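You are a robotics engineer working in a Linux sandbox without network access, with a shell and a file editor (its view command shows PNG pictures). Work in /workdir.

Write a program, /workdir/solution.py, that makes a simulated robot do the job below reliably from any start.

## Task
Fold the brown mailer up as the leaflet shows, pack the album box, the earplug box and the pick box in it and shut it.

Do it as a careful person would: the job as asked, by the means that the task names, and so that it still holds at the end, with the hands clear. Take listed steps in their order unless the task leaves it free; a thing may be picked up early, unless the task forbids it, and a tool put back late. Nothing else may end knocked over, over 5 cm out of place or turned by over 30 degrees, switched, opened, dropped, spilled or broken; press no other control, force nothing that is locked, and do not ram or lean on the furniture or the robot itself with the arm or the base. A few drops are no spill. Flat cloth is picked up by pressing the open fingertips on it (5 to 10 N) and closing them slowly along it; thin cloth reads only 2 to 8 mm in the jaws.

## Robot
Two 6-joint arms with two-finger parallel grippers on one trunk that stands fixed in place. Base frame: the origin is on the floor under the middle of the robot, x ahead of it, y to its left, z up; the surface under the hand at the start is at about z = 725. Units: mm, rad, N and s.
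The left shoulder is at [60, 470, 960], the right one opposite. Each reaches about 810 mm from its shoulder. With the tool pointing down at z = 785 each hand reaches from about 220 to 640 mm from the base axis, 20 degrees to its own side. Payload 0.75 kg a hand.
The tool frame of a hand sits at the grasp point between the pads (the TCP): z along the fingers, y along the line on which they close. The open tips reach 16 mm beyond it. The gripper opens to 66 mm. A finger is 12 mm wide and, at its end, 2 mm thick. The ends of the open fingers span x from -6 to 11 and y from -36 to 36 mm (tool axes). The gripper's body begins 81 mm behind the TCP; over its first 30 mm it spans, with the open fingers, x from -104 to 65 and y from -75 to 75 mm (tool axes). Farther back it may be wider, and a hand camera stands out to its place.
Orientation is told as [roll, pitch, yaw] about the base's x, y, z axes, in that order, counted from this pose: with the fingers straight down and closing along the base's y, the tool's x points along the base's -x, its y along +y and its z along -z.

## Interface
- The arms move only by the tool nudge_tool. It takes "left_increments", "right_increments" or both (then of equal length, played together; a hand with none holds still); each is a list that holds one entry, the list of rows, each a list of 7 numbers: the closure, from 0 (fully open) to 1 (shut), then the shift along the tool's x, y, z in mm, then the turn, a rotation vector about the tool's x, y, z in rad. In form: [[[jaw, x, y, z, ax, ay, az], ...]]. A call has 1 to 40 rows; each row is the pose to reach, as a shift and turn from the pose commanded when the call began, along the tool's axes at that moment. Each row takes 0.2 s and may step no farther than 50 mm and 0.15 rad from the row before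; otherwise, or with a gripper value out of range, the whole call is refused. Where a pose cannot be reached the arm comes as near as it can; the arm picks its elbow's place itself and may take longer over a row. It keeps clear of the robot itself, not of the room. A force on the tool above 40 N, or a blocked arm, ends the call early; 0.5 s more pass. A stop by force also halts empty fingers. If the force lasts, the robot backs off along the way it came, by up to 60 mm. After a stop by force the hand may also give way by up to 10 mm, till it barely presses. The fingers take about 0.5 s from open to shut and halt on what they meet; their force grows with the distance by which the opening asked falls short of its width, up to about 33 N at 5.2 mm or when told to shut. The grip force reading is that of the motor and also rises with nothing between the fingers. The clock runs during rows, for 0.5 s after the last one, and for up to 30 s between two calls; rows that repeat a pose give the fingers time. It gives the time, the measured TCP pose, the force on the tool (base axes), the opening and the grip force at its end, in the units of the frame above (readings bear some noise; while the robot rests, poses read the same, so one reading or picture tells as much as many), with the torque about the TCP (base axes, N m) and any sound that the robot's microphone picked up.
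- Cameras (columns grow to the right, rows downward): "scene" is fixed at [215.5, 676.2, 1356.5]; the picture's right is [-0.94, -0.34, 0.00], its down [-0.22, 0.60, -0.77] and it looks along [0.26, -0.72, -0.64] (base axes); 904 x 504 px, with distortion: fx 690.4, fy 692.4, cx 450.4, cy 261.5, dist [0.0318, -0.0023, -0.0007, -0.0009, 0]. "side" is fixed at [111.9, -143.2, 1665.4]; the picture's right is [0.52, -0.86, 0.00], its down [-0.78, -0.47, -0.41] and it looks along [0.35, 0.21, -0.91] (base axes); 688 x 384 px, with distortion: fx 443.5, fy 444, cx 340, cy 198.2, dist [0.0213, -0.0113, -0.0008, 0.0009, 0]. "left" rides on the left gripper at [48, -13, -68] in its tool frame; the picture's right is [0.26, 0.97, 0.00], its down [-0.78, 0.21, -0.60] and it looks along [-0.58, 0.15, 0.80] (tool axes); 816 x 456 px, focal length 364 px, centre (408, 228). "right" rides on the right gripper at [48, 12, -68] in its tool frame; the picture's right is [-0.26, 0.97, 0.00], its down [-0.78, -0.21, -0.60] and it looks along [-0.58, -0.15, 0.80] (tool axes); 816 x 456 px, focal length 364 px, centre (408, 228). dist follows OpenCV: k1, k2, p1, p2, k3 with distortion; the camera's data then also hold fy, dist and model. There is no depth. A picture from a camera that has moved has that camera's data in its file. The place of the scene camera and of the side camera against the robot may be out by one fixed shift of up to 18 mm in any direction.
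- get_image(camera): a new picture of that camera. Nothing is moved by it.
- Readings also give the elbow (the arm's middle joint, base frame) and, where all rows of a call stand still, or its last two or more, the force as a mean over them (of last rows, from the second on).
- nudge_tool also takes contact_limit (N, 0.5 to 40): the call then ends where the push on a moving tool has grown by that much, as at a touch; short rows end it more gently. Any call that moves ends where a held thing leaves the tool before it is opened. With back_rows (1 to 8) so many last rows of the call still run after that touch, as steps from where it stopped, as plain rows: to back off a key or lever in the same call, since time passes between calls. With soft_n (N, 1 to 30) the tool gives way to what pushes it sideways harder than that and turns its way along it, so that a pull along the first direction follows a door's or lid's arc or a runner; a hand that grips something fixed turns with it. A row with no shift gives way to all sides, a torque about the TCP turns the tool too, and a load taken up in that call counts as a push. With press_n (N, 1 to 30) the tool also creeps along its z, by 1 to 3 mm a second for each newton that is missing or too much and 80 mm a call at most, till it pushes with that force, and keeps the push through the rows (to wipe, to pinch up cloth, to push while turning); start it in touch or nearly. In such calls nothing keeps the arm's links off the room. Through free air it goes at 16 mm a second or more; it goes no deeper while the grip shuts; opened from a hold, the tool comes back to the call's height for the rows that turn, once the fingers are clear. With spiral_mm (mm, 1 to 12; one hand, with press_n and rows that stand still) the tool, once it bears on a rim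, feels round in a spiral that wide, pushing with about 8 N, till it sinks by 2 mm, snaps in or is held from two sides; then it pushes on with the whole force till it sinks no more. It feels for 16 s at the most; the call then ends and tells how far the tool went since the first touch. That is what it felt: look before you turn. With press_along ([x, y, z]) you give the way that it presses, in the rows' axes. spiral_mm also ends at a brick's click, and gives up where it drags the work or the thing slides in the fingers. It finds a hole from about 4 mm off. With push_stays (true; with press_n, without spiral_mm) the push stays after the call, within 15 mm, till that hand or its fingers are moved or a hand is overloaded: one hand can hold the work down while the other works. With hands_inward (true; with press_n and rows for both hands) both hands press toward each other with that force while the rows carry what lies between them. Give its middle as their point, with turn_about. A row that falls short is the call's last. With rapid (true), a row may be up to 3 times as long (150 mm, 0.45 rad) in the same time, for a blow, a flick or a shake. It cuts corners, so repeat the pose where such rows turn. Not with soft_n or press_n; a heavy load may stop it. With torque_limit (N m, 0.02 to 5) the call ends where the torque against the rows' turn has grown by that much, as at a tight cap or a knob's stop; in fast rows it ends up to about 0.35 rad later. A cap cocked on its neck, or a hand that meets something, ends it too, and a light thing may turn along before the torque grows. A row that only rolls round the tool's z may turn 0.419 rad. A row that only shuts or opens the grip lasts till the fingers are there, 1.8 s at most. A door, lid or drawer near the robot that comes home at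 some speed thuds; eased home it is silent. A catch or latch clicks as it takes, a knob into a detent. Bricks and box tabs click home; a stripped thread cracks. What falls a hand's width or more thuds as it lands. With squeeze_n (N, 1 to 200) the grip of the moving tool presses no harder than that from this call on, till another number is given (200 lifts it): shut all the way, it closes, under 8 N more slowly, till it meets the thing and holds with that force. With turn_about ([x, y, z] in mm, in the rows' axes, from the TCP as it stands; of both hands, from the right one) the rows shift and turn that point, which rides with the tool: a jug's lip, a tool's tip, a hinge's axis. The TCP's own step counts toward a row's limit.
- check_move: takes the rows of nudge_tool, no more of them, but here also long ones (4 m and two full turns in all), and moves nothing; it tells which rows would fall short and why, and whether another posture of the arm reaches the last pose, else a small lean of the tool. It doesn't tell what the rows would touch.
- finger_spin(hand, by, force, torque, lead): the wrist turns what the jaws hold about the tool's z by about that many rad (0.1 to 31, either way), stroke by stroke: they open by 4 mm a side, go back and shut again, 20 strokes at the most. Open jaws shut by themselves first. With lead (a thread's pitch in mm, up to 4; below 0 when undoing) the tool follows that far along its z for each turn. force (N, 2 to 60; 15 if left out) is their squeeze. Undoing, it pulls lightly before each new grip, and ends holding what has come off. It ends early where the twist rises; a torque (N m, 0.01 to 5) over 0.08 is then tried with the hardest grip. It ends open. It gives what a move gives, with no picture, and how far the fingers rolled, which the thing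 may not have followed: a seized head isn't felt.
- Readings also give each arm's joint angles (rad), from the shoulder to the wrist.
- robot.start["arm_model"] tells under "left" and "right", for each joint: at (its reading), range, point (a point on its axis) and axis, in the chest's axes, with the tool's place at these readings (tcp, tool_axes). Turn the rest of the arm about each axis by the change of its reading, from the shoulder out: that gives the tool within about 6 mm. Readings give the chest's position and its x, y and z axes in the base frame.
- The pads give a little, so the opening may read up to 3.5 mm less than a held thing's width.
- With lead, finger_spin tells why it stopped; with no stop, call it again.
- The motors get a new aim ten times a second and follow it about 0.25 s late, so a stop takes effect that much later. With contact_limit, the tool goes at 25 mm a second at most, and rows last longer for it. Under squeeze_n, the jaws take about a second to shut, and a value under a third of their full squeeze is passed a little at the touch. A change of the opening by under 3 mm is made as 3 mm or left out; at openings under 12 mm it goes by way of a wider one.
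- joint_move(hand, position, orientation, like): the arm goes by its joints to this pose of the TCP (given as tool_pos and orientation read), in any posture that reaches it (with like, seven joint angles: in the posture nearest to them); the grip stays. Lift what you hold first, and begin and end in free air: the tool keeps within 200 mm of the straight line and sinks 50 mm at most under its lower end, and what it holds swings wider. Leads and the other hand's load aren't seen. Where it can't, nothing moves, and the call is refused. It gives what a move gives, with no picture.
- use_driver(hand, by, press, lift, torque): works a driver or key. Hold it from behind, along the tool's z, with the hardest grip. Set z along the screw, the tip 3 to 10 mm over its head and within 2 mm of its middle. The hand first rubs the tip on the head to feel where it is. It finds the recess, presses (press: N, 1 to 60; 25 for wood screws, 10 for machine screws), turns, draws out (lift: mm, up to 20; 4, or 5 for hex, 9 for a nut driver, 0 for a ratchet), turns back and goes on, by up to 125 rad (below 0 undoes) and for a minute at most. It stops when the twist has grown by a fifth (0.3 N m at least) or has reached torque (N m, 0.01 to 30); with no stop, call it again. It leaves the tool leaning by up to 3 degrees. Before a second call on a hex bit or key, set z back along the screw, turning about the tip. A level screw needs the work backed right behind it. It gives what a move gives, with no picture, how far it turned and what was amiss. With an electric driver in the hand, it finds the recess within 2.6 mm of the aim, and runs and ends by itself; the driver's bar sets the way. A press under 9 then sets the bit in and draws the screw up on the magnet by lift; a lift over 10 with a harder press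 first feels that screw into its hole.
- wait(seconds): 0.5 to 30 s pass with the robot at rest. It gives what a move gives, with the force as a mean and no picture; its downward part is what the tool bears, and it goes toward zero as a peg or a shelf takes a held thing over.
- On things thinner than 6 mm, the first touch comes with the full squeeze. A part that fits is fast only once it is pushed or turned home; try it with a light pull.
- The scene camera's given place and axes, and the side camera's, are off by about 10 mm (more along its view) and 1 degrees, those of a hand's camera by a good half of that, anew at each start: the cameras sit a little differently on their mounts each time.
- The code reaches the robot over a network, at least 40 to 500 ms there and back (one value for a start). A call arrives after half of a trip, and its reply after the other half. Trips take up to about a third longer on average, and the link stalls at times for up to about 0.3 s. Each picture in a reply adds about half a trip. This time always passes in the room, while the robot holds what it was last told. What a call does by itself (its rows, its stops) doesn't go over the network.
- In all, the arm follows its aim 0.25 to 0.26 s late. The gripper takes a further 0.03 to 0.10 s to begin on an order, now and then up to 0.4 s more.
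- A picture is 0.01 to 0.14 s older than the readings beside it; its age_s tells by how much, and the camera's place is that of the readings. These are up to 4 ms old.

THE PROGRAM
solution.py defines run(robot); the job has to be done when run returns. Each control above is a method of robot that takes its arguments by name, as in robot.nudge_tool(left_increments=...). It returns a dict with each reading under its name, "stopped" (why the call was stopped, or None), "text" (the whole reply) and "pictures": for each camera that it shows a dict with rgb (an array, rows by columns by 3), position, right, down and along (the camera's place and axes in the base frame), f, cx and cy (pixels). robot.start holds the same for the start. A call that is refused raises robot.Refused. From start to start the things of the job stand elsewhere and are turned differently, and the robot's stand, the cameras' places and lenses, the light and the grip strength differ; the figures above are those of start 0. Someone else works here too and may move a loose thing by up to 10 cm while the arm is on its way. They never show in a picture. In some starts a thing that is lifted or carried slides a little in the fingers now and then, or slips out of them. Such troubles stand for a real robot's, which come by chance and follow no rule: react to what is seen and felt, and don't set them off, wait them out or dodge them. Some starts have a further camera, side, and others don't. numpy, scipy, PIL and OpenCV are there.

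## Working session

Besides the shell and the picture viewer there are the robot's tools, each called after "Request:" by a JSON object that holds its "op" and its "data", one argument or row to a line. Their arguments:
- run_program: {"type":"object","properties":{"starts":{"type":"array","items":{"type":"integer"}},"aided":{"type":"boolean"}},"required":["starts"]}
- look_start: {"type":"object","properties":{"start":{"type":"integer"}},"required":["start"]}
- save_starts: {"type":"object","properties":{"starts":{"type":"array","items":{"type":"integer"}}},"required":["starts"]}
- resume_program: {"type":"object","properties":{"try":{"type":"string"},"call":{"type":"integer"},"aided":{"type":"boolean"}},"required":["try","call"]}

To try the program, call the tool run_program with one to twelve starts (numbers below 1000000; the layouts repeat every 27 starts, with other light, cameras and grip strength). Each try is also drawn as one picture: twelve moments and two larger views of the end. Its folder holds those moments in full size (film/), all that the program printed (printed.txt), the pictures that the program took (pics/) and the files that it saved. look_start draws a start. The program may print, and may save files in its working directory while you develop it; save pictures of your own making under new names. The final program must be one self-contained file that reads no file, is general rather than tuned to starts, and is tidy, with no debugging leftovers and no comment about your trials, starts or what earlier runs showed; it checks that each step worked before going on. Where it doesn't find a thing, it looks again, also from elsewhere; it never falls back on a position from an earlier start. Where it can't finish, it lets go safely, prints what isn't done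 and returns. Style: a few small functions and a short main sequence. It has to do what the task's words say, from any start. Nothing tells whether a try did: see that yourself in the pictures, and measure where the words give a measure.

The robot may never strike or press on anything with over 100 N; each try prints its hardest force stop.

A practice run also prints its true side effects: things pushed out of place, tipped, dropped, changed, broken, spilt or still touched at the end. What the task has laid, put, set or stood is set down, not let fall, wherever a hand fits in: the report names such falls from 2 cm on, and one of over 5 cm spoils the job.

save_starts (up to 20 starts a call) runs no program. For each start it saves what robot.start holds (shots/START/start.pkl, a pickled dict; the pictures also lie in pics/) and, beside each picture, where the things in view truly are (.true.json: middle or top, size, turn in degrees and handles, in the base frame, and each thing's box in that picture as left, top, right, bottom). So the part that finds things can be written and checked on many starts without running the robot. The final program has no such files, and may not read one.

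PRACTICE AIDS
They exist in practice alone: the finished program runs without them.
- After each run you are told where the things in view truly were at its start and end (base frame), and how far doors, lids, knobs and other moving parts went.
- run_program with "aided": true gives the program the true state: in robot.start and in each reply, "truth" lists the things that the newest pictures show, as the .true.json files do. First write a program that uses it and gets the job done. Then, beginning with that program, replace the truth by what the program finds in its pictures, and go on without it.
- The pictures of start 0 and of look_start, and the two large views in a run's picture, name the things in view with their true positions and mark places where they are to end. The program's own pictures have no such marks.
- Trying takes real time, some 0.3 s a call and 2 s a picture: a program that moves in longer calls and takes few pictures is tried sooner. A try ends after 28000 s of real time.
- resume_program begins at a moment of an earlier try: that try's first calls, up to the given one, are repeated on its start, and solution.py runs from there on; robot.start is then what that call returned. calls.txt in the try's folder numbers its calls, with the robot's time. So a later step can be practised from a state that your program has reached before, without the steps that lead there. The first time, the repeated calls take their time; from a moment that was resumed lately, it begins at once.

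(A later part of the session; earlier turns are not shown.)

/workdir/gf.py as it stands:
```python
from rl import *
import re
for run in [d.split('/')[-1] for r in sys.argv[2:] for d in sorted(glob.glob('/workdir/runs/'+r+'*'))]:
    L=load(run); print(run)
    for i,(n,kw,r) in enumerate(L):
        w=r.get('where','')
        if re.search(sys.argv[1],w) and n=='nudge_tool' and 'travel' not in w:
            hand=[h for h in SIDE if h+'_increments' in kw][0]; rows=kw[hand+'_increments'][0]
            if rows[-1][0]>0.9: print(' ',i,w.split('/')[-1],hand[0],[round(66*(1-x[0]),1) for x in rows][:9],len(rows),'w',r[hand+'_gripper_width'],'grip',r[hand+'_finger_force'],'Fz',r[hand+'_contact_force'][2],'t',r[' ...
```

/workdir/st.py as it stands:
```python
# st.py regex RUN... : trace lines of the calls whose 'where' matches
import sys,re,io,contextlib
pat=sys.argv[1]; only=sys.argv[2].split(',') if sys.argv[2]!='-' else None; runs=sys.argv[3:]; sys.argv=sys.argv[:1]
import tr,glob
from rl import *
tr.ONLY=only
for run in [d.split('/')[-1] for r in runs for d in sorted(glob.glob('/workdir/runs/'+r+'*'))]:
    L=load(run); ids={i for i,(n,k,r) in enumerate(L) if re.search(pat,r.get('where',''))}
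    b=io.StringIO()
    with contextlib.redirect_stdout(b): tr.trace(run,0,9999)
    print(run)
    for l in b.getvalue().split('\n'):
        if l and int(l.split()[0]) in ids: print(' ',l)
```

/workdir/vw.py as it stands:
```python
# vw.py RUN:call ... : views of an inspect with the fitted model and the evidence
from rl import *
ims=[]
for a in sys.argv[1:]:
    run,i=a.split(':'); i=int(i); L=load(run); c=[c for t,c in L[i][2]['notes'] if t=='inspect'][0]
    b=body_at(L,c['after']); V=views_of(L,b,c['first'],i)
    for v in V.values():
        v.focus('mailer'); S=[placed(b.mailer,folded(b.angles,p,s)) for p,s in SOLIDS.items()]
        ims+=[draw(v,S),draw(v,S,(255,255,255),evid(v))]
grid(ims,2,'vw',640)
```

```bash
cd /workdir && python3 gf.py 'pinch_flap|grip_side' 050_start20 050_start15 050_start17 | cut -c1-150; cat runs/050_start20/printed.txt | cut -c1-200
```

```text
050_start20
  394 pinch r [20.0, 8.0, 3.2, 0.0, 0.0, 0.0, 0.0, 0.0, 0.0] 9 w 8.9 grip 17.2 Fz 0.5 t 862.0 14
  395 grip_side r [0.0, 0.0, 0.0, 0.0, 0.0, 0.0] 6 w 8.9 grip 16.7 Fz 0.8 t 863.9 None
  517 pinch r [20.0, 8.0, 3.2, 0.0, 0.0, 0.0, 0.0, 0.0, 0.0] 9 w 8.9 grip 16.7 Fz 0.1 t 1140.7 14
  518 grip_side r [0.0, 0.0, 0.0, 0.0, 0.0] 5 w 8.8 grip 16.4 Fz 4.8 t 1142.3 None
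  524 pinch l [50.0, 26.0, 10.4, 4.2, 0.2, 0.0, 0.0, 0.0, 0.0] 11 w 1.9 grip 26.9 Fz 0.6 t 1152.1 200
  542 pinch l [20.0, 8.0, 3.2, 0.0, 0.0, 0.0, 0.0, 0.0, 0.0] 9 w 8.9 grip 16.2 Fz -0.4 t 1193.4 14
  543 grip_side l [0.0, 0.0, 0.0, 0.0, 0.0] 5 w 8.9 grip 15.5 Fz 1.6 t 1195.1 None
  549 pinch r [50.0, 26.0, 10.4, 4.2, 0.2, 0.0, 0.0, 0.0, 0.0] 11 w 1.9 grip 27.0 Fz -0.6 t 1204.8 200
  570 pinch l [50.0, 26.0, 10.4, 4.2, 0.2, 0.0, 0.0, 0.0, 0.0] 11 w 1.9 grip 26.6 Fz -0.3 t 1266.1 200
  622 pinch r [50.0, 26.0, 10.4, 4.2, 0.2, 0.0, 0.0, 0.0, 0.0] 11 w 1.9 grip 27.0 Fz 0.3 t 1397.9 200
  652 pinch r [50.0, 26.0, 10.4, 4.2, 0.2, 0.0, 0.0, 0.0, 0.0] 11 w 1.9 grip 26.6 Fz 0.2 t 1478.3 200
  672 pinch r [50.0, 26.0, 10.4, 4.2, 0.2, 0.0, 0.0, 0.0, 0.0] 11 w 1.9 grip 27.1 Fz -0.2 t 1514.1 200
050_start15
  355 pinch r [20.0, 8.0, 3.2, 0.0, 0.0, 0.0, 0.0, 0.0, 0.0] 9 w 8.7 grip 19.3 Fz 0.3 t 829.7 14
  356 grip_side r [0.0, 0.0, 0.0, 0.0, 0.0] 5 w 8.7 grip 19.3 Fz 0.6 t 831.4 None
  469 pinch r [20.0, 8.0, 3.2, 0.0, 0.0, 0.0, 0.0, 0.0, 0.0] 9 w 8.7 grip 17.6 Fz 0.1 t 1086.0 14
  470 grip_side r [0.0, 0.0, 0.0, 0.0, 0.0] 5 w 8.7 grip 17.0 Fz 3.2 t 1087.7 None
  476 pinch l [50.0, 26.0, 10.4, 4.2, 0.2, 0.0, 0.0, 0.0, 0.0] 11 w 5.1 grip 4.0 Fz -0.9 t 1103.0 200
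  487 pinch l [50.0, 26.0, 10.4, 4.2, 0.2, 0.0, 0.0, 0.0, 0.0] 11 w 4.8 grip 5.2 Fz -1.2 t 1137.6 200
  509 pinch r [20.0, 8.0, 3.2, 0.0, 0.0, 0.0, 0.0, 0.0, 0.0] 9 w 8.7 grip 18.3 Fz -0.2 t 1186.3 14
  510 grip_side r [0.0, 0.0, 0.0, 0.0, 0.0, 0.0, 0.0] 7 w 8.7 grip 17.8 Fz 1.9 t 1188.4 None
  516 pinch l [50.0, 26.0, 10.4, 4.2, 0.2, 0.0, 0.0, 0.0, 0.0] 11 w 4.8 grip 5.0 Fz 0.8 t 1203.9 200
  527 pinch l [50.0, 26.0, 10.4, 4.2, 0.2, 0.0, 0.0, 0.0, 0.0] 11 w 4.8 grip 5.4 Fz 0.0 t 1237.9 200
  549 pinch r [20.0, 8.0, 3.2, 0.0, 0.0, 0.0, 0.0, 0.0, 0.0] 9 w 8.7 grip 20.3 Fz 0.0 t 1286.8 14
  550 grip_side r [0.0, 0.0, 0.0, 0.0, 0.0, 0.0, 0.0] 7 w 8.7 grip 20.3 Fz 7.1 t 1288.8 None
  556 pinch l [50.0, 26.0, 10.4, 4.2, 0.2, 0.0, 0.0, 0.0, 0.0] 11 w 4.5 grip 5.0 Fz -1.1 t 1304.4 200
  567 pinch l [50.0, 26.0, 10.4, 4.2, 0.2, 0.0, 0.0, 0.0, 0.0] 11 w 5.4 grip 3.1 Fz -0.8 t 1338.7 200
  589 pinch r [20.0, 8.0, 3.2, 0.0, 0.0, 0.0, 0.0, 0.0, 0.0] 9 w 8.7 grip 21.3 Fz 0.5 t 1387.4 14
  590 grip_side r [0.0, 0.0, 0.0, 0.0, 0.0, 0.0, 0.0] 7 w 8.7 grip 22.3 Fz 4.4 t 1389.5 None
  596 pinch l [50.0, 26.0, 10.4, 4.2, 0.2, 0.0, 0.0, 0.0, 0.0] 11 w 2.4 grip 32.9 Fz -0.3 t 1400.2 200
  607 pinch l [50.0, 26.0, 10.4, 4.2, 0.2, 0.0, 0.0, 0.0, 0.0] 11 w 5.1 grip 4.8 Fz -0.7 t 1434.8 200
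050_start17
  443 pinch r [20.0, 8.0, 3.2, 0.0, 0.0, 0.0, 0.0, 0.0, 0.0] 9 w 9.0 grip 16.8 Fz -0.5 t 1128.8 14
  444 grip_side r [0.0, 0.0, 0.0, 0.0, 0.0] 5 w 9.0 grip 16.5 Fz 0.4 t 1130.7 None
  565 pinch r [20.0, 8.0, 3.2, 0.0, 0.0, 0.0, 0.0, 0.0, 0.0] 9 w 8.6 grip 21.6 Fz 0.3 t 1446.6 14
  566 grip_side r [0.0, 0.0, 0.0, 0.0, 0.0, 0.0] 6 w 8.6 grip 21.8 Fz 4.3 t 1448.7 None
  572 pinch l [50.0, 26.0, 10.4, 4.2, 0.2, 0.0, 0.0, 0.0, 0.0] 11 w 1.9 grip 32.7 Fz -0.5 t 1460.2 200
  590 pinch l [20.0, 8.0, 3.2, 0.0, 0.0, 0.0, 0.0, 0.0, 0.0] 9 w 9.0 grip 19.6 Fz 1.7 t 1507.8 14
  591 grip_side l [0.0, 0.0, 0.0, 0.0, 0.0] 5 w 9.0 grip 19.6 Fz 2.6 t 1509.7 None
  597 pinch r [50.0, 26.0, 10.4, 4.2, 0.2, 0.0, 0.0, 0.0, 0.0] 11 w 1.9 grip 33.3 Fz -0.6 t 1520.9 200
  618 pinch l [50.0, 26.0, 10.4, 4.2, 0.2, 0.0, 0.0, 0.0, 0.0] 11 w 1.9 grip 33.1 Fz -0.2 t 1588.2 200
stand_walls: these creases did not stay folded: ['front']
608 attempt/wrapped/shut/press_top STOP stopped in row 2 (left hand): the force on the tool passed its limit a
shut: stopped in row 2 (left hand): the force on the tool passed its limit at 40 N (the readings are from after the stop) (hand on the other arm); the commanded pose is now the measured one
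shut: left hand out of reach, approached as far as the arm can
shut: left hand out of reach, approached as far as the arm can
shut: left hand out of reach, approached as far as the arm can
Not done: shut, press_seams
cpu 101
```

```bash
cd /workdir && python3 st.py 'roll_right|bend_lid' 'back,Rbe,Rout,Rin,lid' 050_start15 | cut -c1-170; python3 an3.py 050_start15 | cut -c1-220
```

```text
050_start15
  317 travel l(-25,110,119.6)(-76,109,119.7)F(2,-1,2) |M375,-1,0 
  318 grip_front l(-25,37,50.1)(-75,37,49.8)F(-3,3,1) |M375,-1,0 Rbe=82 back=70
  319 pinch l(-50,36,51.6)F(2,-3,0) |M375,-1,0 Rbe=82 back=71
  320 grip_front l(-50,36,50.6)F(-2,4,13) |M375,-1,0 Rbe=82 back=71
  324 travel r(-14,-248,69.7)(-15,-214,114.2)F(1,0,0) |M375,-1,0 Rbe=82 back=71
  325 raise_side l(-49,42,65.7)F(2,-4,-3) r(-11,-241,7.9)(-11,-208,52.6)F(-1,-1,2) |M373,-8,0 t8 back=71
  326 raise_side r(-12,-199,6.5)(-12,-165,51.0)F(-0,0,0) |M373,-8,0 t8 Rbe=81 back=71
  327 raise_side l(-48,37,50.1)F(-4,8,17) r(-17,-205,21.4)(-17,-172,66.1)F(3,0,-5) |M373,-1,1 Rinner=4 Router=9 Rbe=81 back=72
  328 raise_side r(-16,-74,125.2)(-16,-41,169.7)F(-5,-5,1) |M373,-2,1 Rinner=6 Router=90 back=72
  329 raise_side r(-17,-229,154.9)(-16,-196,199.6)F(1,0,-2) |M373,-2,1 Rbe=82 back=72
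  330 travel r(15,-182,163.8)(-51,-183,163.9)F(-1,0,1) |M374,-2,0 back=72
  334 travel r(1,-256,156.2)(-65,-256,156.1)F(-1,0,-1) |M374,-2,0 Rbe=82 back=72
  335 roll_side r(2,-185,72.5)(-64,-186,72.2)F(-1,0,1) |M374,-2,0 Router=42 Rbe=82 back=72
  336 roll_side r(-2,-69,125.3)(-58,-90,100.1)F(-4,-5,2) |M374,-3,0 Rinner=10 Router=90 Rbe=90 back=72
  337 roll_side r(5,-33,75.8)(6,-93,56.8)F(-3,-4,3) |M374,-3,0 Rinner=12 Router=89 Rbe=89 back=72
  338 roll_side r(16,-48,16.5)(15,-85,16.8)F(-4,-8,5) |M374,-3,0 Rinner=62 Router=90 Rbe=91 back=72
  339 roll_side r(14,-76,18.2)(14,-85,18.2)F(4,3,-0) |M375,-3,1 Rinner=110 Router=90 Rbe=90 back=72
  340 seat r(12,-75,16.8)(12,-86,16.9)F(-2,-3,1) |M374,-3,1 Rinner=109 Router=90 Rbe=89 back=72
  341 seat r(11,-77,16.9)(11,-85,16.9)F(-1,-4,-0) |M375,-3,1 Rinner=110 Router=90 Rbe=90 back=72
  342 seat r(13,-76,12.9)(13,-85,13.0)F(-4,-7,28) |M375,-3,1 Rinner=99 Router=90 Rbe=90 back=72 click
  343 leave_front l(-50,36,50.0)F(1,-0,1) |M375,-2,1 Rinner=97 Router=90 Rbe=90 back=72
  344 leave_front l(-34,117,130.1)(-65,118,130.0)F(1,-1,-1) |M375,-2,1 Rinner=95 Router=90 Rbe=90 back=72
  345 travel l(15,187,164.4)(-51,187,164.6)F(0,-1,-2) |M375,-2,1 Rinner=94 Router=90 Rbe=90 back=72
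  346 leave_side r(8,-65,12.0)(8,-95,12.0)F(-1,-1,-1) |M376,1,1 Rinner=94 Router=90 Rbe=89 back=72
  347 leave_side r(-25,-115,109.5)(-25,-145,109.4)F(0,2,-2) |M376,1,1 Rinner=94 Router=90 Rbe=89
  348 travel l(15,183,165.0)(-51,184,164.8)F(3,-2,0) r(9,-186,164.1)(-57,-185,164.1)F(2,2,-2) |M376,1,1 Rinner=94 Router=90 Rbe=89
  353 travel r(-35,-132,119.8)(-35,-168,119.7)F(0,-1,1) |M376,1,1 Rinner=94 Router=90 Rbe=89
  354 grip_side r(-18,-62,58.8)(-18,-98,58.5)F(-2,-4,1) |M376,1,1 Rinner=94 Router=90 Rbe=89 back=72
  355 pinch r(-16,-77,57.9)(-16,-85,57.9)F(-0,-2,0) |M375,0,1 Rinner=95 Router=90 Rbe=89 back=72
  356 grip_side r(-16,-77,57.5)(-17,-86,57.5)F(3,1,1) |M372,-1,1 Rinner=95 Router=90 Rbe=89 back=72
  360 leave_side r(-17,-68,57.1)(-18,-98,57.4)F(1,2,-3) |M372,-1,1 Rinner=94 Router=90 Rbe=89 back=72
  361 leave_side r(-49,-114,159.1)(-50,-144,158.9)F(2,4,-1) |M372,-1,1 Rinner=94 Router=90 Rbe=89
  362 travel l(16,184,164.0)(-50,185,164.1)F(3,-2,-2) r(11,-186,163.9)(-55,-185,164.3)F(-2,-2,-1) |M372,-1,1 Rinner=94 Router=90 Rbe=89
== 050_start15
48 find 48.0 {'pick': [1.5, -0.4, -1.0], 'earplug': [1.3, -0.8, -0.5], 'album': [1.6, 0.3, 0.1]}
52 sight earplug 0.8 [ 0.83 -1.57 -0.46]
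59 slipped earplug ([0.1, 0.0, 0.1], np.float64(-0.7)) true [526.0, -303.0, 761.0] 1 w 46.5
68 find 48.0 {'pick': [1.5, -0.4, -1.0], 'earplug': [0.3, -0.8, 0.0], 'album': [1.6, 0.3, 0.1]}
72 sight album 3.4 [-1.45 -1.09  0.02]
78 slipped album ([-3.8, 0.0, 2.9], np.float64(-0.9)) true [489.0, 339.0, 762.0] 0 w 48.9
87 find 48.0 {'pick': [1.5, -0.4, -1.0], 'earplug': [0.3, -0.8, 0.0], 'album': [2.9, -0.0, -0.3]}
92 ['lift_back'] lr M346,27,31 e[-0.3, -0.1, -0.1] 
102 ['lift_back'] lr M336,-3,5 e[0.5, -0.4, -0.6] back=?/0 Lbe=0/2 
117 ['lift_back'] lr M336,-4,5 e[0.5, 0.4, -0.7] back=?/0 Lbe=22/24 
132 ['lift_back'] lr M336,-3,5 e[0.8, -0.6, -0.7] back=?/34 Lbe=23/24 
142 ['raise_lid'] lr M360,-2,1 e[0.7, -0.6, -0.6] back=?/32 Lbe=23/24 
153 ['raise_lid'] l M362,-1,0 e[0.7, -0.5, 0.1] back=66/66 lid=?/3 Lbe=?/19 
159 ['raise_lid'] lr M362,-2,0 e[0.6, 0.9, -0.0] back=?/66 lid=?/3 Lbe=16/18 
174 ['lift_front'] lr M362,-2,0 e[0.2, 0.1, 0.0] back=?/66 lid=?/2 Lfe=?/1 Lbe=16/17 
189 ['lift_front'] lr M361,-2,0 e[1.5, -0.1, 0.0] back=?/66 lid=?/1 Lfe=?/4 Lbe=16/18 
204 ['lift_front'] lr M362,0,1 e[0.1, -0.5, -0.7] back=?/65 lid=?/2 Lfe=24/23 Lbe=16/17 
220 ['lift_front'] lr M363,-2,0 e[0.8, 0.3, -0.2] front=?/54 back=?/65 lid=?/2 Lfe=24/24 Lbe=16/17 
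232 ['stand_walls'] l M364,0,0 e[0.2, -0.6, -0.2] front=43/43 back=93/92 lid=?/1 Lfe=18/18 Lbe=?/-32 Rbe=-33/-34 
241 ['stand_walls'] l M374,-1,-3 e[0.6, -0.1, -0.3] front=85/128 back=90/89 lid=?/2 Lfe=-3/-13 Lbe=?/-32 Rfe=-9/-19 Rbe=-33/-33 
250 ['stand_walls'] l M378,-1,-4 e[0.6, -0.4, -0.4] front=89/89 back=90/88 lid=?/3 Lfe=-10/-10 Lbe=?/-32 Rfe=-16/-15 Rbe=-33/-32 
256 ['stand_walls'] lr M377,-2,-4 e[0.8, -0.4, -0.5] front=?/89 back=?/89 lid=?/2 Lfe=-10/-11 Lbe=-33/-31 Rfe=-16/-16 Rbe=-33/-34 
263 ['fold_ears'] l M371,0,0 e[-0.1, 0.0, 0.1] front=91/90 back=88/87 lid=0/2 Lfe=-10/-10 Lbe=?/-32 Rfe=-16/-18 Rbe=-33/-40 
271 ['fold_ears'] l M371,1,0 e[0.4, -0.7, 0.2] front=91/91 back=88/87 lid=0/2 Lfe=86/76 Lbe=?/-32 Rfe=-16/-19 Rbe=-33/-45 
279 ['fold_ears'] l M371,1,0 e[0.4, -1.0, 0.1] front=91/91 back=78/76 lid=0/22 Lfe=86/76 Lbe=85/83 Rfe=-16/-17 Rbe=-33/-38 
286 ['fold_ears'] lr M371,-1,1 e[0.3, -0.1, -0.4] front=?/90 back=?/78 lid=?/20 Lfe=86/77 Lbe=85/83 Rfe=-16/-16 Rbe=?/-34 
293 ['fold_ears'] r M372,-1,0 e[0.9, 0.5, -0.1] front=90/91 back=78/75 lid=0/24 Lfe=86/77 Lbe=85/86 Rfe=-16/-16 Rbe=?/-35 
301 ['fold_ears'] r M372,-1,0 e[0.8, 0.7, -0.2] front=90/90 back=78/76 lid=0/24 Lfe=86/77 Lbe=85/87 Rfe=87/74 Rbe=?/-33 
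309 ['fold_ears'] r M372,-1,0 e[0.9, 0.9, 0.1] front=91/91 back=70/88 lid=0/7 Lfe=86/77 Lbe=85/85 Rfe=87/74 Rbe=82/75 
316 ['fold_ears'] lr M375,-1,0 e[-0.0, 0.7, 0.2] front=?/90 back=?/88 lid=?/7 Lfe=86/78 Lbe=85/84 Rfe=87/74 Rbe=82/70 
323 ['roll_right'] r M375,-1,0 e[0.5, 1.3, 0.3] front=90/90 back=71/88 lid=0/7 Lfe=86/78 Lbe=85/86 Rfe=87/74 Rbe=82/70 
333 ['roll_right'] r M374,-2,0 e[0.2, 1.3, 0.1] front=91/91 back=72/88 lid=0/4 Lfe=86/78 Lbe=85/89 Rfe=87/73 Rbe=?/70 Router=?/40 Rtop=1/4 Rinner=1/1 
352 ['roll_right'] lr M376,1,1 e[0.2, -1.1, -0.4] lid=?/0 Lfe=86/78 Lbe=85/79 
359 ['bend_lid'] l M372,-1,1 e[0.6, -1.1, -0.8] lid=0/-27 Lfe=86/78 Lbe=?/77 
366 ['bend_lid'] lr M372,-1,1 e[0.8, -1.1, -0.5] lid=?/-27 Lfe=86/79 Lbe=85/77 
373 ['roll_left'] l M372,-1,1 e[1.4, -1.1, -0.5] lid=0/-26 Lfe=86/80 Lbe=85/76 
383 ['roll_left'] l M371,-1,1 e[1.2, -1.2, -0.4] lid=?/-27 Lfe=86/80 Lbe=?/74 Louter=?/40 Ltop=1/1 Linner=1/3 
402 ['roll_left'] lr M372,-2,0 e[1.3, -0.7, 0.4] lid=?/-27 
406 sight earplug 0.3 [ 0.52 -0.96  0.16]
412 slipped earplug ([-0.5, 0.0, 0.3], np.float64(-0.5)) true [379.0, -1.0, 823.0] 0 w 46.5
423 ['pack'] lr M372,-2,0 e[0.8, 0.2, -0.1] lid=?/-27 
427 sight pick 1.4 [ 1.58  0.88 -0.25]
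434 slipped pick ([-0.3, 0.0, 3.1], np.float64(-1.7)) true [375.0, -1.0, 818.0] 0 w 43.8
445 ['pack'] lr M372,-2,0 e[1.3, -0.9, 0.1] lid=?/-27 
449 sight album 1.6 [ 1.39 -0.57 -0.21]
455 slipped album ([-3.6, 0.0, 4.3], np.float64(0.6)) true [378.0, -2.0, 818.0] 9 w 48.6
466 ['pack'] lr M372,-2,0 e[1.0, -0.6, -0.0] lid=?/-27 
473 ['fold_left_wing'] l M373,0,0 e[0.5, -0.5, 0.1] lid=0/-27 
484 ['fold_left_wing'] l M369,1,3 e[0.6, -0.5, -0.7] lid=1/-23 Lwing=64/31 
495 ['fold_left_wing'] l M368,2,3 e[0.0, -0.7, -0.4] lid=1/-23 Lwing=67/34 
506 ['retire'] lr M368,1,3 e[0.6, 0.6, -0.4] lid=?/-23 Lwing=67/35 
513 ['fold_left_wing'] l M372,1,1 e[-0.0, -0.7, -0.7] lid=1/-23 Lwing=67/38 
524 ['fold_left_wing'] l M371,1,2 e[0.3, 0.2, -0.6] lid=1/-23 Lwing=68/33 
535 ['fold_left_wing'] l M370,2,2 e[-0.2, 0.4, 0.0] lid=1/-23 Lwing=68/34 
546 ['retire'] lr M370,2,2 e[0.4, -0.9, 0.2] lid=?/-23 Lwing=68/34 
553 ['fold_left_wing'] l M371,1,1 e[0.2, -0.5, -0.5] lid=1/-23 Lwing=68/36 
564 ['fold_left_wing'] l M369,2,2 e[0.4, -0.7, -0.5] lid=1/-23 Lwing=69/33 
575 ['fold_left_wing'] l M368,2,2 e[0.7, -0.1, 0.1] lid=1/-23 Lwing=69/33 
586 ['retire'] lr M368,2,2 e[0.6, 0.5, 0.1] lid=?/-23 Lwing=69/34 
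593 ['fold_left_wing'] l M370,3,1 e[-0.0, -1.1, -0.3] lid=1/-23 Lwing=69/36 
604 ['fold_left_wing'] l M368,3,2 e[0.7, -0.6, -0.3] lid=1/-23 Lwing=69/33 
615 ['fold_left_wing'] l M367,3,3 e[0.6, -0.1, -0.8] lid=1/-23 Lwing=69/34 
```

```bash
cd /workdir && python3 vw.py 050_start15:316 && cat s2/d_vision.py
```

```text
# ---------------------------------------------------------------- pictures

HAND_CAMERA = {hand: (np.array([47.6, -12.7 * s, -67.5]),
                      np.array([[0.256 * s, 0.967, 0], [-0.776, 0.2055 * s, -0.5965], [-0.5765, 0.1527 * s, 0.8027]]))
               for hand, s in SIDE.items()}


# Each thing's hue against the table's white and its tolerance (degrees), and the saturation that tells it from the table.
TINTS = {"mailer": (58, 15, 0.15), "earplug": (182, 18, 0.25), "pick": (84, 11, 0.36), "album": (-61, 22, 0.22)}
CELL = 4
PLAN = np.stack([*np.mgrid[100:740:CELL, -560:560:CELL], np.full((160, 280), TABLE_Z)], -1)


def ramp(x, low, high):
    return np.clip((x - low) / (high - low), 0, 1)


def against_table(image):
    """Hue, saturation and brightness, measured against the palest neutral surface in the picture."""
    logs, light = np.log(image + 2), image.mean(2)
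    red, yellow = logs[..., 0] - logs[..., 1], logs[..., 1] - logs[..., 2]
    warmth = red + yellow
    pale = (abs(warmth - 0.15) < 0.3) & (abs(red - 0.4 * warmth) < 0.1) & (image.max(2) < 250)
    pale[0, 0] = True
    pale &= light >= 0.65 * np.percentile(light[pale], 95)
    pale &= warmth <= np.percentile(warmth[pale], 15) + 0.12
    red, yellow = red - np.median(red[pale]), yellow - np.median(yellow[pale])
    return np.degrees(np.arctan2(yellow, red)), np.hypot(red, yellow), light / np.median(light[pale])


class View:
    """A picture, with its camera's place c and axes R (rows: right, down, along)."""

    def __init__(self, picture, arm=None, mount=None):
        self.arm, self.smooth = arm, cv2.GaussianBlur(picture["rgb"].astype(np.float32), (0, 0), 0.8) + 1
        self.focal = np.array([picture["f"], picture.get("fy", picture["f"])])
        self.centre, self.dist = np.array([picture["cx"], picture["cy"]]), np.array(picture.get("dist", np.zeros(5)))
        self.c, self.R = mount or (np.array(picture["position"], float), np.array([picture[k] for k in ("right", "down", "along")]))
        self.hue, self.saturation, self.light = against_table(self.smooth)
        self.table = ramp(self.saturation, 0.21, 0.09) * ramp(self.light, 0.45, 0.65)
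        if arm:
            self.q = arm.q.copy()
            self.place(arm.errors)

    def place(self, errors):
        p, R = true_pose(self.arm.hand, self.q, errors)
        offset, axes = HAND_CAMERA[self.arm.hand]
        self.c, self.R = p + R @ (offset + errors[8:11]), axes @ rotmat(errors[11:14]) @ R.T

    def project(self, points):
        local = (points - self.c) @ self.R.T
        depth = np.maximum(local[..., 2], 5.0)
        x, y = local[..., 0] / depth, local[..., 1] / depth
        if self.dist.any():
            k1, k2, p1, p2, k3 = self.dist
            r2 = np.minimum(x * x + y * y, 2.0)
            gain = 1 + r2 * (k1 + r2 * (k2 + r2 * k3))
            x, y = x * gain + 2 * p1 * x * y + p2 * (r2 + 2 * x * x), y * gain + p1 * (r2 + 2 * y * y) + 2 * p2 * x * y
        return np.stack([x, y], -1) * self.focal + self.centre

    def sees(self, pixels, margin=3):
        return np.all((pixels > margin) & (pixels < np.array(self.smooth.shape[1::-1]) - margin), axis=-1)

    def sample(self, image, pixels):
        return cv2.remap(image, pixels.astype(np.float32), None, cv2.INTER_LINEAR)

    def likeness(self, name):
        """How much each pixel looks like that thing, from 0 to 1."""
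        hue, tolerance, saturation = TINTS[name]
        astray = abs((self.hue - hue + 180) % 360 - 180)
        return ramp(astray, 1.3 * tolerance, tolerance) * ramp(self.saturation, 0.6 * saturation, 1.4 * saturation) * ramp(self.light, 0.12, 0.2)

    def focus(self, name):
        """Sets the evidence: for each pixel, how much it looks like that thing and how much like what may lie behind it."""
        thing, behind = self.likeness(name), self.table
        if name in BOXES:
            thing = cv2.morphologyEx(thing, cv2.MORPH_CLOSE, np.ones((7, 7) if self.arm else (3, 3)))
            thing = np.maximum(thing, cv2.erode(binary_fill_holes(thing > 0.5).astype(np.float32), np.ones((3, 3))))
            behind = np.max([behind, *(self.likeness(other) for other in TINTS if other != name)], axis=0)
        self.evidence = np.dstack([thing, np.minimum(behind, 1 - thing)]).astype(np.float32)

    def from_above(self, image, height=0):
        """An image of this view, laid on the plan of the table."""
        points = PLAN + (0, 0, height)
        return self.sample(image, self.project(points)) * ((points - self.c) @ self.R[2] > 20)


def look(body, camera):
    arm = next((arm for arm in body.arms if arm.hand == camera), None)
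    return View(body.robot.get_image(camera=camera)["pictures"][camera], arm, body.cameras.get(camera))


def look_round(body, *arms):
    return [look(body, camera) for camera in [*body.cameras, *(arm.hand for arm in arms)]]


# ---------------------------------------------------------------- calibration on the flat blank

def rim_samples(polygon, step=5):
    points, outward = [], []
    for a, b in zip(polygon, np.roll(polygon, -1, 0)):
        length = np.linalg.norm(b - a)
        if length > 7 and max(a[0], b[0]) > -119 or length > 30:
            for t in np.linspace(2.5 / length, 1 - 2.5 / length, int(length / step) + 1):
                points.append([*(a + t * (b - a)), 0])
                outward.append([(a - b)[1] / length, (b - a)[0] / length, 0])
    return np.array(points), np.array(outward)


RIM, RIM_OUT = rim_samples(OUTLINE)
ERROR_SPREAD = np.array([0.02, 0.015, 0.015, 0.04, 0.04, 0.04, 0.001, 0.002, 4, 4, 8, 0.008, 0.008, 0.008])


def blank_edges(view, pose, radius):
    """Finds the blank's rim within radius pixels of where it is expected: its points, normals and places in the picture."""
    out = RIM_OUT @ rz(pose[3]).T
    own = RIM + np.outer(((view.c - placed(pose, RIM)) * out).sum(1) < 0, [0, 0, CARD])
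    points = placed(pose, own)
    expected = view.project(points)
    along = view.project(points + np.cross(out, [0, 0, 1])) - expected
    normal = along[:, ::-1] * [-1, 1] / (np.linalg.norm(along, axis=1)[:, None] + 1e-9)
    normal *= np.sign(((view.project(points + out) - expected) * normal).sum(1))[:, None]
    steps = np.arange(-radius - 7, radius + 7.01, 0.5)
    colour = view.sample(view.smooth, expected[:, None] + steps[:, None] * normal[:, None]) + 1
    rise, inner, outer = colour[:, 16:-12, 2] - colour[:, 12:-16, 2], colour[:, :-28], colour[:, 24:-4]
    browner = np.log(inner[..., 0] / inner[..., 2] * outer[..., 2] / outer[..., 0]) > 0.2
    score = rise * (browner & (inner[..., 0] > 0.4 * outer[..., 0]) & (outer[..., 2] > inner[..., 2])) * np.exp(-0.5 * (steps[14:-14] / radius) ** 2)
    i, j = np.arange(len(own)), np.clip(score.argmax(1), 1, rise.shape[1] - 2)
    fine = np.clip(0.5 * (rise[i, j - 1] - rise[i, j + 1]) / np.minimum(rise[i, j - 1] - 2 * rise[i, j] + rise[i, j + 1], -1e-3), -1, 1)
    found = expected + normal * (steps[14:-14][j] + 0.5 * fine)[:, None]
    good = (score[i, j] > 8) & view.sees(expected) & view.sees(found) & ((points - view.c) @ view.R[2] > 20)
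    return own[good], normal[good], found[good]


def edge_misses(view, pose, edges):
    own, normal, found = edges
    return ((view.project(placed(pose, own)) - found) * normal).sum(1)


def match_blank(view, pose, radii):
    """Shifts the view's camera till the blank's rim fits the picture, and returns the rim as found."""
    for radius in radii:
        edges, c, R = blank_edges(view, pose, radius), view.c, view.R

        def misses(x):
            view.c, view.R = c + x[3:], R @ rotmat(x[:3] / 300)
            return np.r_[edge_misses(view, pose, edges), x * 0.02]
        miss = misses(least_squares(misses, np.zeros(6), loss="cauchy", f_scale=max(radius / 6, 0.5), max_nfev=20).x)
    return tuple(e[abs(miss[:-6]) < 1.2] for e in edges)


def lowest_tip(arm, errors):
    p, R = true_pose(arm.hand, arm.q, errors)
    return p[2] + TIP * R[2, 2] + min(-R[2, 0], 9 * R[2, 0]) - (arm.width / 2 + 1) * abs(R[2, 1])


def calibrate(body, sightings, touching=()):
    """Fits the arms' errors and the blank's pose to the rims that the hands saw and to the hands that touch it; returns the misfit."""
    def unpack(x):
        pose = np.array([*(body.mailer[:2] + x[:2]), TABLE_Z + x[2], body.mailer[3] + x[3] / 200])
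        return pose, dict(zip(body.arms, x[4:].reshape(2, -1) * ERROR_SPREAD))

    def misses(x):
        pose, errors = unpack(x)
        for view, _ in sightings:
            view.place(errors[view.arm])
        gaps = [(lowest_tip(arm, errors[arm]) - TABLE_Z - CARD) / 0.1 for arm in touching]
        return np.concatenate([x[4:], x[:4] / [20, 20, 0.5, 20], gaps, *(0.5 * edge_misses(view, pose, edges) for view, edges in sightings)])
    x = np.r_[np.zeros(4), np.ravel([arm.errors / ERROR_SPREAD for arm in body.arms])]
    for loss in ("linear", "soft_l1"):
        x = least_squares(misses, x, loss=loss, f_scale=2, max_nfev=8).x
    misfit = 2 * np.sqrt(np.mean(misses(x)[len(x):] ** 2))
    body.mailer, errors = unpack(x)
    for arm in body.arms:
        q = arm.joints(arm.goal)
        arm.errors = errors[arm]
        arm.goal = arm.step_at(q, arm.goal.width)._replace(push=arm.goal.push)
    return misfit
```

View /workdir/pics/vw.png

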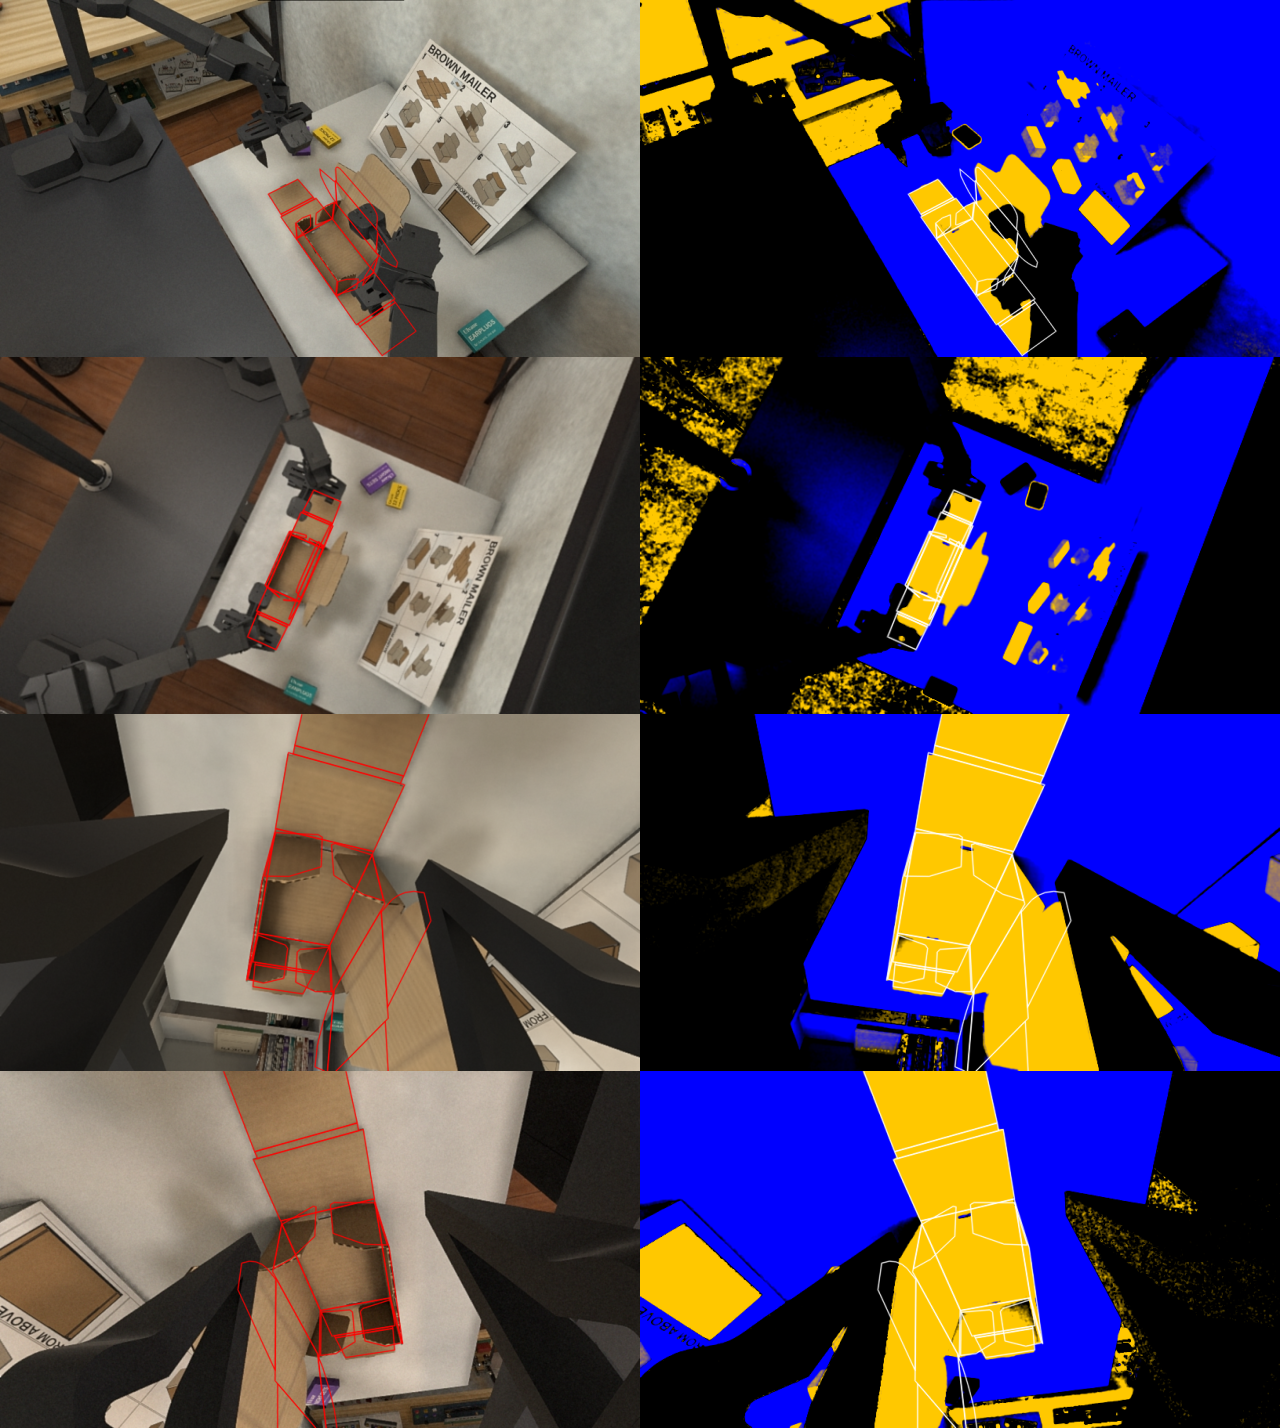

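```bash
cd /workdir && python3 tr.py 050_start20 538 612 'lid,wing,tuck,back' | cut -c1-210; python3 an3.py 050_start20 | tail -14 | cut -c1-200
```

```text
540 travel l(-34,131,119.0)(-34,168,119.2)F(1,-3,1) |M376,0,0 Lwing=66
541 grip_side l(-18,62,57.7)(-18,98,57.8)F(-2,5,2) |M376,0,0 back=90 lid=-20 Lwing=66
542 pinch l(-16,75,59.0)(-16,84,59.0)F(-1,2,-0) |M376,0,0 back=90 lid=-20 Lwing=66
543 grip_side l(-16,75,59.1)(-16,84,59.1)F(4,-4,2) |M375,1,0 back=90 lid=-20 Lwing=66
547 travel r(88,-172,156.3)(26,-172,179.5)F(-4,-2,0) |M375,1,0 back=90 lid=-20 Lwing=66
548 pinch_flap r(102,-107,116.6)(41,-108,140.2)F(-3,-2,0) |M375,1,0 back=90 lid=-20 Lwing=66
549 pinch r(71,-106,126.4)F(6,3,-1) |M375,1,0 back=90 lid=-21 Lwing=66
550 fold_flap r(30,-65,137.7)F(-5,-7,-1) |M374,1,0 Rwing=98 lid=-13 Lwing=66
551 fold_flap r(37,-94,135.9)F(1,2,-1) |M375,2,0 Rwing=52 lid=-13 Lwing=66
552 leave_side l(-19,65,58.3)(-19,95,58.6)F(-1,1,-1) |M374,2,0 Rwing=52 lid=-14 Lwing=66
553 leave_side l(-52,113,159.9)(-52,143,159.9)F(3,-6,-1) |M375,1,0 back=90 Rwing=52 lid=-14 Lwing=66
554 travel l(11,185,164.0)(-54,184,164.1)F(-1,1,0) |M375,1,0 back=90 Rwing=52 lid=-14 Lwing=66
558 lead_wings_ r(37,-90,136.6)F(-4,-4,2) |M375,1,0 back=90 Rwing=56 lid=-15 Lwing=66
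559 travel l(40,152,135.9)F(0,-0,1) |M375,1,0 Rwing=56 lid=-15 Lwing=66
560 lead_wings_ l(32,92,135.7)F(2,-0,-3) |M375,1,0 Rwing=57 lid=-15 Lwing=66
561 lead_wings_ l(26,68,137.2)F(-5,4,1) r(31,-68,137.6)F(-4,-7,4) |M376,1,0 Rwing=94 lid=-15 Lwing=98
562 lead_wings_ l(-27,66,91.4)F(2,1,2) r(-18,-72,86.1)F(-0,-2,4) |M379,0,-2 Rwing=92 Lwing=97
563 lead_wings_ l(-21,139,100.0)F(3,-2,-3) r(-17,-74,90.0)F(0,3,-2) |M377,0,0 Rwing=88 lid=42 Lwing=88
564 travel l(6,186,163.6)(-60,184,163.6)F(1,-0,-2) |M376,0,0 back=91 Rwing=88 lid=42 Lwing=88
568 travel l(-106,145,159.8)(-57,146,204.6)F(1,-2,-3) |M376,0,0 back=91 Rwing=88 lid=41 Lwing=88
569 pinch_flap l(-66,53,149.8)(-18,53,194.5)F(-2,2,0) |M376,0,0 back=91 Rwing=88 lid=41 Lwing=88
570 pinch l(-42,53,170.9)F(-2,1,-0) |M377,0,0 back=91 Rwing=88 lid=41 Lwing=88
571 release_fla r(-58,-86,113.8)(-58,-64,113.7)F(1,0,-3) |M377,0,0 Rwing=88 lid=41 Lwing=88
572 release_fla r(-59,-135,138.8)(-59,-113,138.7)F(-1,2,-1) |M377,0,0 Rwing=88 lid=41 Lwing=88
573 travel r(27,-130,174.6)F(-4,-2,0) |M377,-1,0 Rwing=88 lid=40 Lwing=88
574 back_lid r(36,0,95.4)F(7,4,-0) |M377,-1,0 back=91 Rwing=88 lid=40 Lwing=88 tuck=2
575 fold_flap l(-43,54,114.1)F(-0,1,2) |M377,-2,0 back=91 Rwing=88 lid=41 Lwing=88 tuck=96
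576 fold_flap l(-52,54,143.5)F(1,-2,0) |M375,-1,0 back=91 Rwing=88 lid=40 Lwing=88 tuck=52
577 release_fla l(-68,106,132.3)(-69,106,154.1)F(2,-2,-2) |M374,-1,0 back=91 Rwing=88 lid=38 Lwing=88 tuck=52
578 release_fla l(-28,147,240.7)(-29,147,262.4)F(0,-0,-3) |M374,-1,0 back=91 Rwing=88 lid=37 Lwing=88 tuck=52
579 leave_lid r(54,-139,175.3)F(7,3,-1) |M372,-1,0 back=91 Rwing=83 lid=18 Lwing=83 tuck=52
580 travel l(17,183,166.1)(-49,183,165.8)F(-2,3,-0) r(18,-184,164.1)(-48,-185,163.9)F(2,1,-1) |M372,-1,0 Rwing=83 Lwing=83 tuck=52
585 travel l(-3,71,272.5)F(-2,4,-1) r(24,-131,174.9)F(-6,-4,-1) |M372,-1,0 back=91 Rwing=83 lid=18 Lwing=83 tuck=52
586 tuck_in l(-20,-0,202.4)F(-1,6,-0) r(33,-0,138.1)F(5,3,-1) |M369,-1,-1 back=91 Rwing=83 lid=18 Lwing=83 tuck=52
587 tuck_in l(-46,-2,119.1)F(-0,-1,5) r(16,-3,129.8)F(9,6,-1) |M367,-1,-1 t9 back=91 Rwing=85 lid=24 Lwing=86 tuck=116
588 tuck_in l(-16,-1,102.3)F(-4,8,2) r(18,-2,124.6)F(8,4,0) |M357,1,-4 t10 back=91 Rwing=84 lid=23 Lwing=86 tuck=154
589 tuck_in l(17,-1,82.8)F(-2,1,2) r(40,0,107.5)F(7,4,0) |M320,8,-14 back=91 Rwing=84 lid=22 Lwing=86 tuck=163
590 tuck_in l(4,-4,55.0)F(-3,6,1) |M312,2,-14 back=91 Rwing=83 lid=20 Lwing=84 tuck=142
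591 tuck_in r(55,-9,60.4)F(-2,-3,0) |M295,6,-4 back=90 Rwing=54 lid=10 tuck=145
592 tuck_in l(-2,57,165.2)F(0,-3,-2) r(88,-125,163.1)F(0,0,-2) |M304,15,-18 t10 Rwing=53 lid=10 Lwing=66 tuck=72
593 travel l(25,186,165.8)(-38,165,165.4)F(-0,-1,-2) r(138,-165,164.0)(76,-186,164.0)F(4,3,-0) |M304,15,-18 Rwing=53 lid=14 Lwing=66 tuck=75
598 travel l(-13,79,140.6)F(-4,7,-0) |M292,-19,-12 back=90 Rwing=53 lid=16 Lwing=65 tuck=88
599 press_top l(-26,72,87.9)F(-2,4,2) |M288,-58,-13 back=90 Rwing=53 lid=17 Lwing=62 tuck=129
600 press_top l(-46,72,73.1)F(0,-2,10) |M301,-62,-20 back=90 Rwing=53 lid=18 Lwing=62 tuck=119
601 press_top l(-55,170,150.0)F(4,-6,-1) |M303,-62,-21 Rwing=53 lid=16 Lwing=62 tuck=93
602 travel l(-46,256,165.3)(-111,244,164.9)F(3,-4,-0) r(18,-107,164.8)(-47,-119,164.7)F(3,4,0) |M303,-62,-21 back=90 Rwing=53 lid=16 Lwing=62 tuck=93
607 travel l(8,89,144.7)F(-2,35,1) |M303,-62,-22 t2 Rwing=53 lid=17 Lwing=61 tuck=92
608 press_top l(4,87,144.8)F(3,-7,2) |M307,-63,-24 Rwing=53 lid=17 Lwing=61 tuck=92 STOP
609 back_off l(10,88,146.1)(-3,86,146.0)F(6,-8,-3) |M306,-62,-25 t3 Rwing=53 lid=18 Lwing=61 tuck=92
610 back_off l(-11,120,211.2)(-23,118,210.9)F(5,-8,1) |M308,-63,-26 back=90 Rwing=53 lid=17 Lwing=60 tuck=92
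611 jump l(-13,121,204.7)(-26,119,204.6)F(-5,7,-2) |M308,-63,-26 back=90 Rwing=53 lid=17 Lwing=60 tuck=92
612 back_off r(44,-125,156.9)(-21,-138,157.2)F(-1,-1,-1) |M308,-63,-26 back=90 Rwing=53 lid=17 Lwing=60 tuck=92
539 ['fold_left_wing'] lr M376,0,0 e[0.1, -0.6, 0.4] lid=?/-19 Lwing=66/63 
546 ['shut'] r M375,1,0 e[-0.2, -0.0, 0.4] lid=-20/-20 Lwing=66/66 
557 ['shut'] l M375,1,0 e[-0.7, -0.1, 1.5] lid=-14/-13 Lwing=66/69 Rwing=52/58 
567 ['shut'] l M376,0,0 e[-0.3, -0.8, 0.4] lid=41/44 Lwing=88/88 Rwing=88/83 
584 ['shut'] lr M372,-1,0 e[-0.5, -0.2, 0.3] lid=18/20 tuck=52/52 Lwing=83/79 Rwing=83/83 
597 ['shut'] lr M304,15,-18 e[0.1, -0.0, 1.4] lid=14/15 tuck=75/112 Lwing=66/84 Rwing=53/80 
606 ['shut'] lr M303,-62,-21 e[-1.0, 1.1, -0.3] lid=16/16 tuck=93/121 Lwing=62/84 Rwing=53/51 
619 ['retire'] lr M308,-63,-26 e[-0.5, 1.2, 0.4] lid=17/17 tuck=92/91 Lwing=60/82 Rwing=53/80 
626 ['shut'] l M339,-68,-34 e[-0.7, -0.7, -0.6] lid=18/19 tuck=92/91 Lwing=60/112 Rwing=72/67 
636 ['shut'] l M383,-70,-46 e[-5.3, -5.9, -1.6] lid=18/23 tuck=92/30 Lwing=63/182 Rwing=78/67 
649 ['retire'] lr M382,-72,-39 e[-0.8, -0.6, 0.9] lid=14/15 tuck=92/45 Lwing=62/181 Rwing=54/51 
656 ['shut'] l M390,-73,-37 e[-2.1, -2.1, 0.1] lid=15/16 tuck=92/46 Lwing=62/226 Rwing=52/51 
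669 ['retire'] lr M391,-75,-35 e[-1.8, -0.1, 0.9] lid=14/14 tuck=92/63 Lwing=62/183 Rwing=48/49 
676 ['shut'] l M394,-75,-34 e[-1.4, -1.7, -0.1] lid=13/14 tuck=92/71 Lwing=62/224 Rwing=48/48 
```

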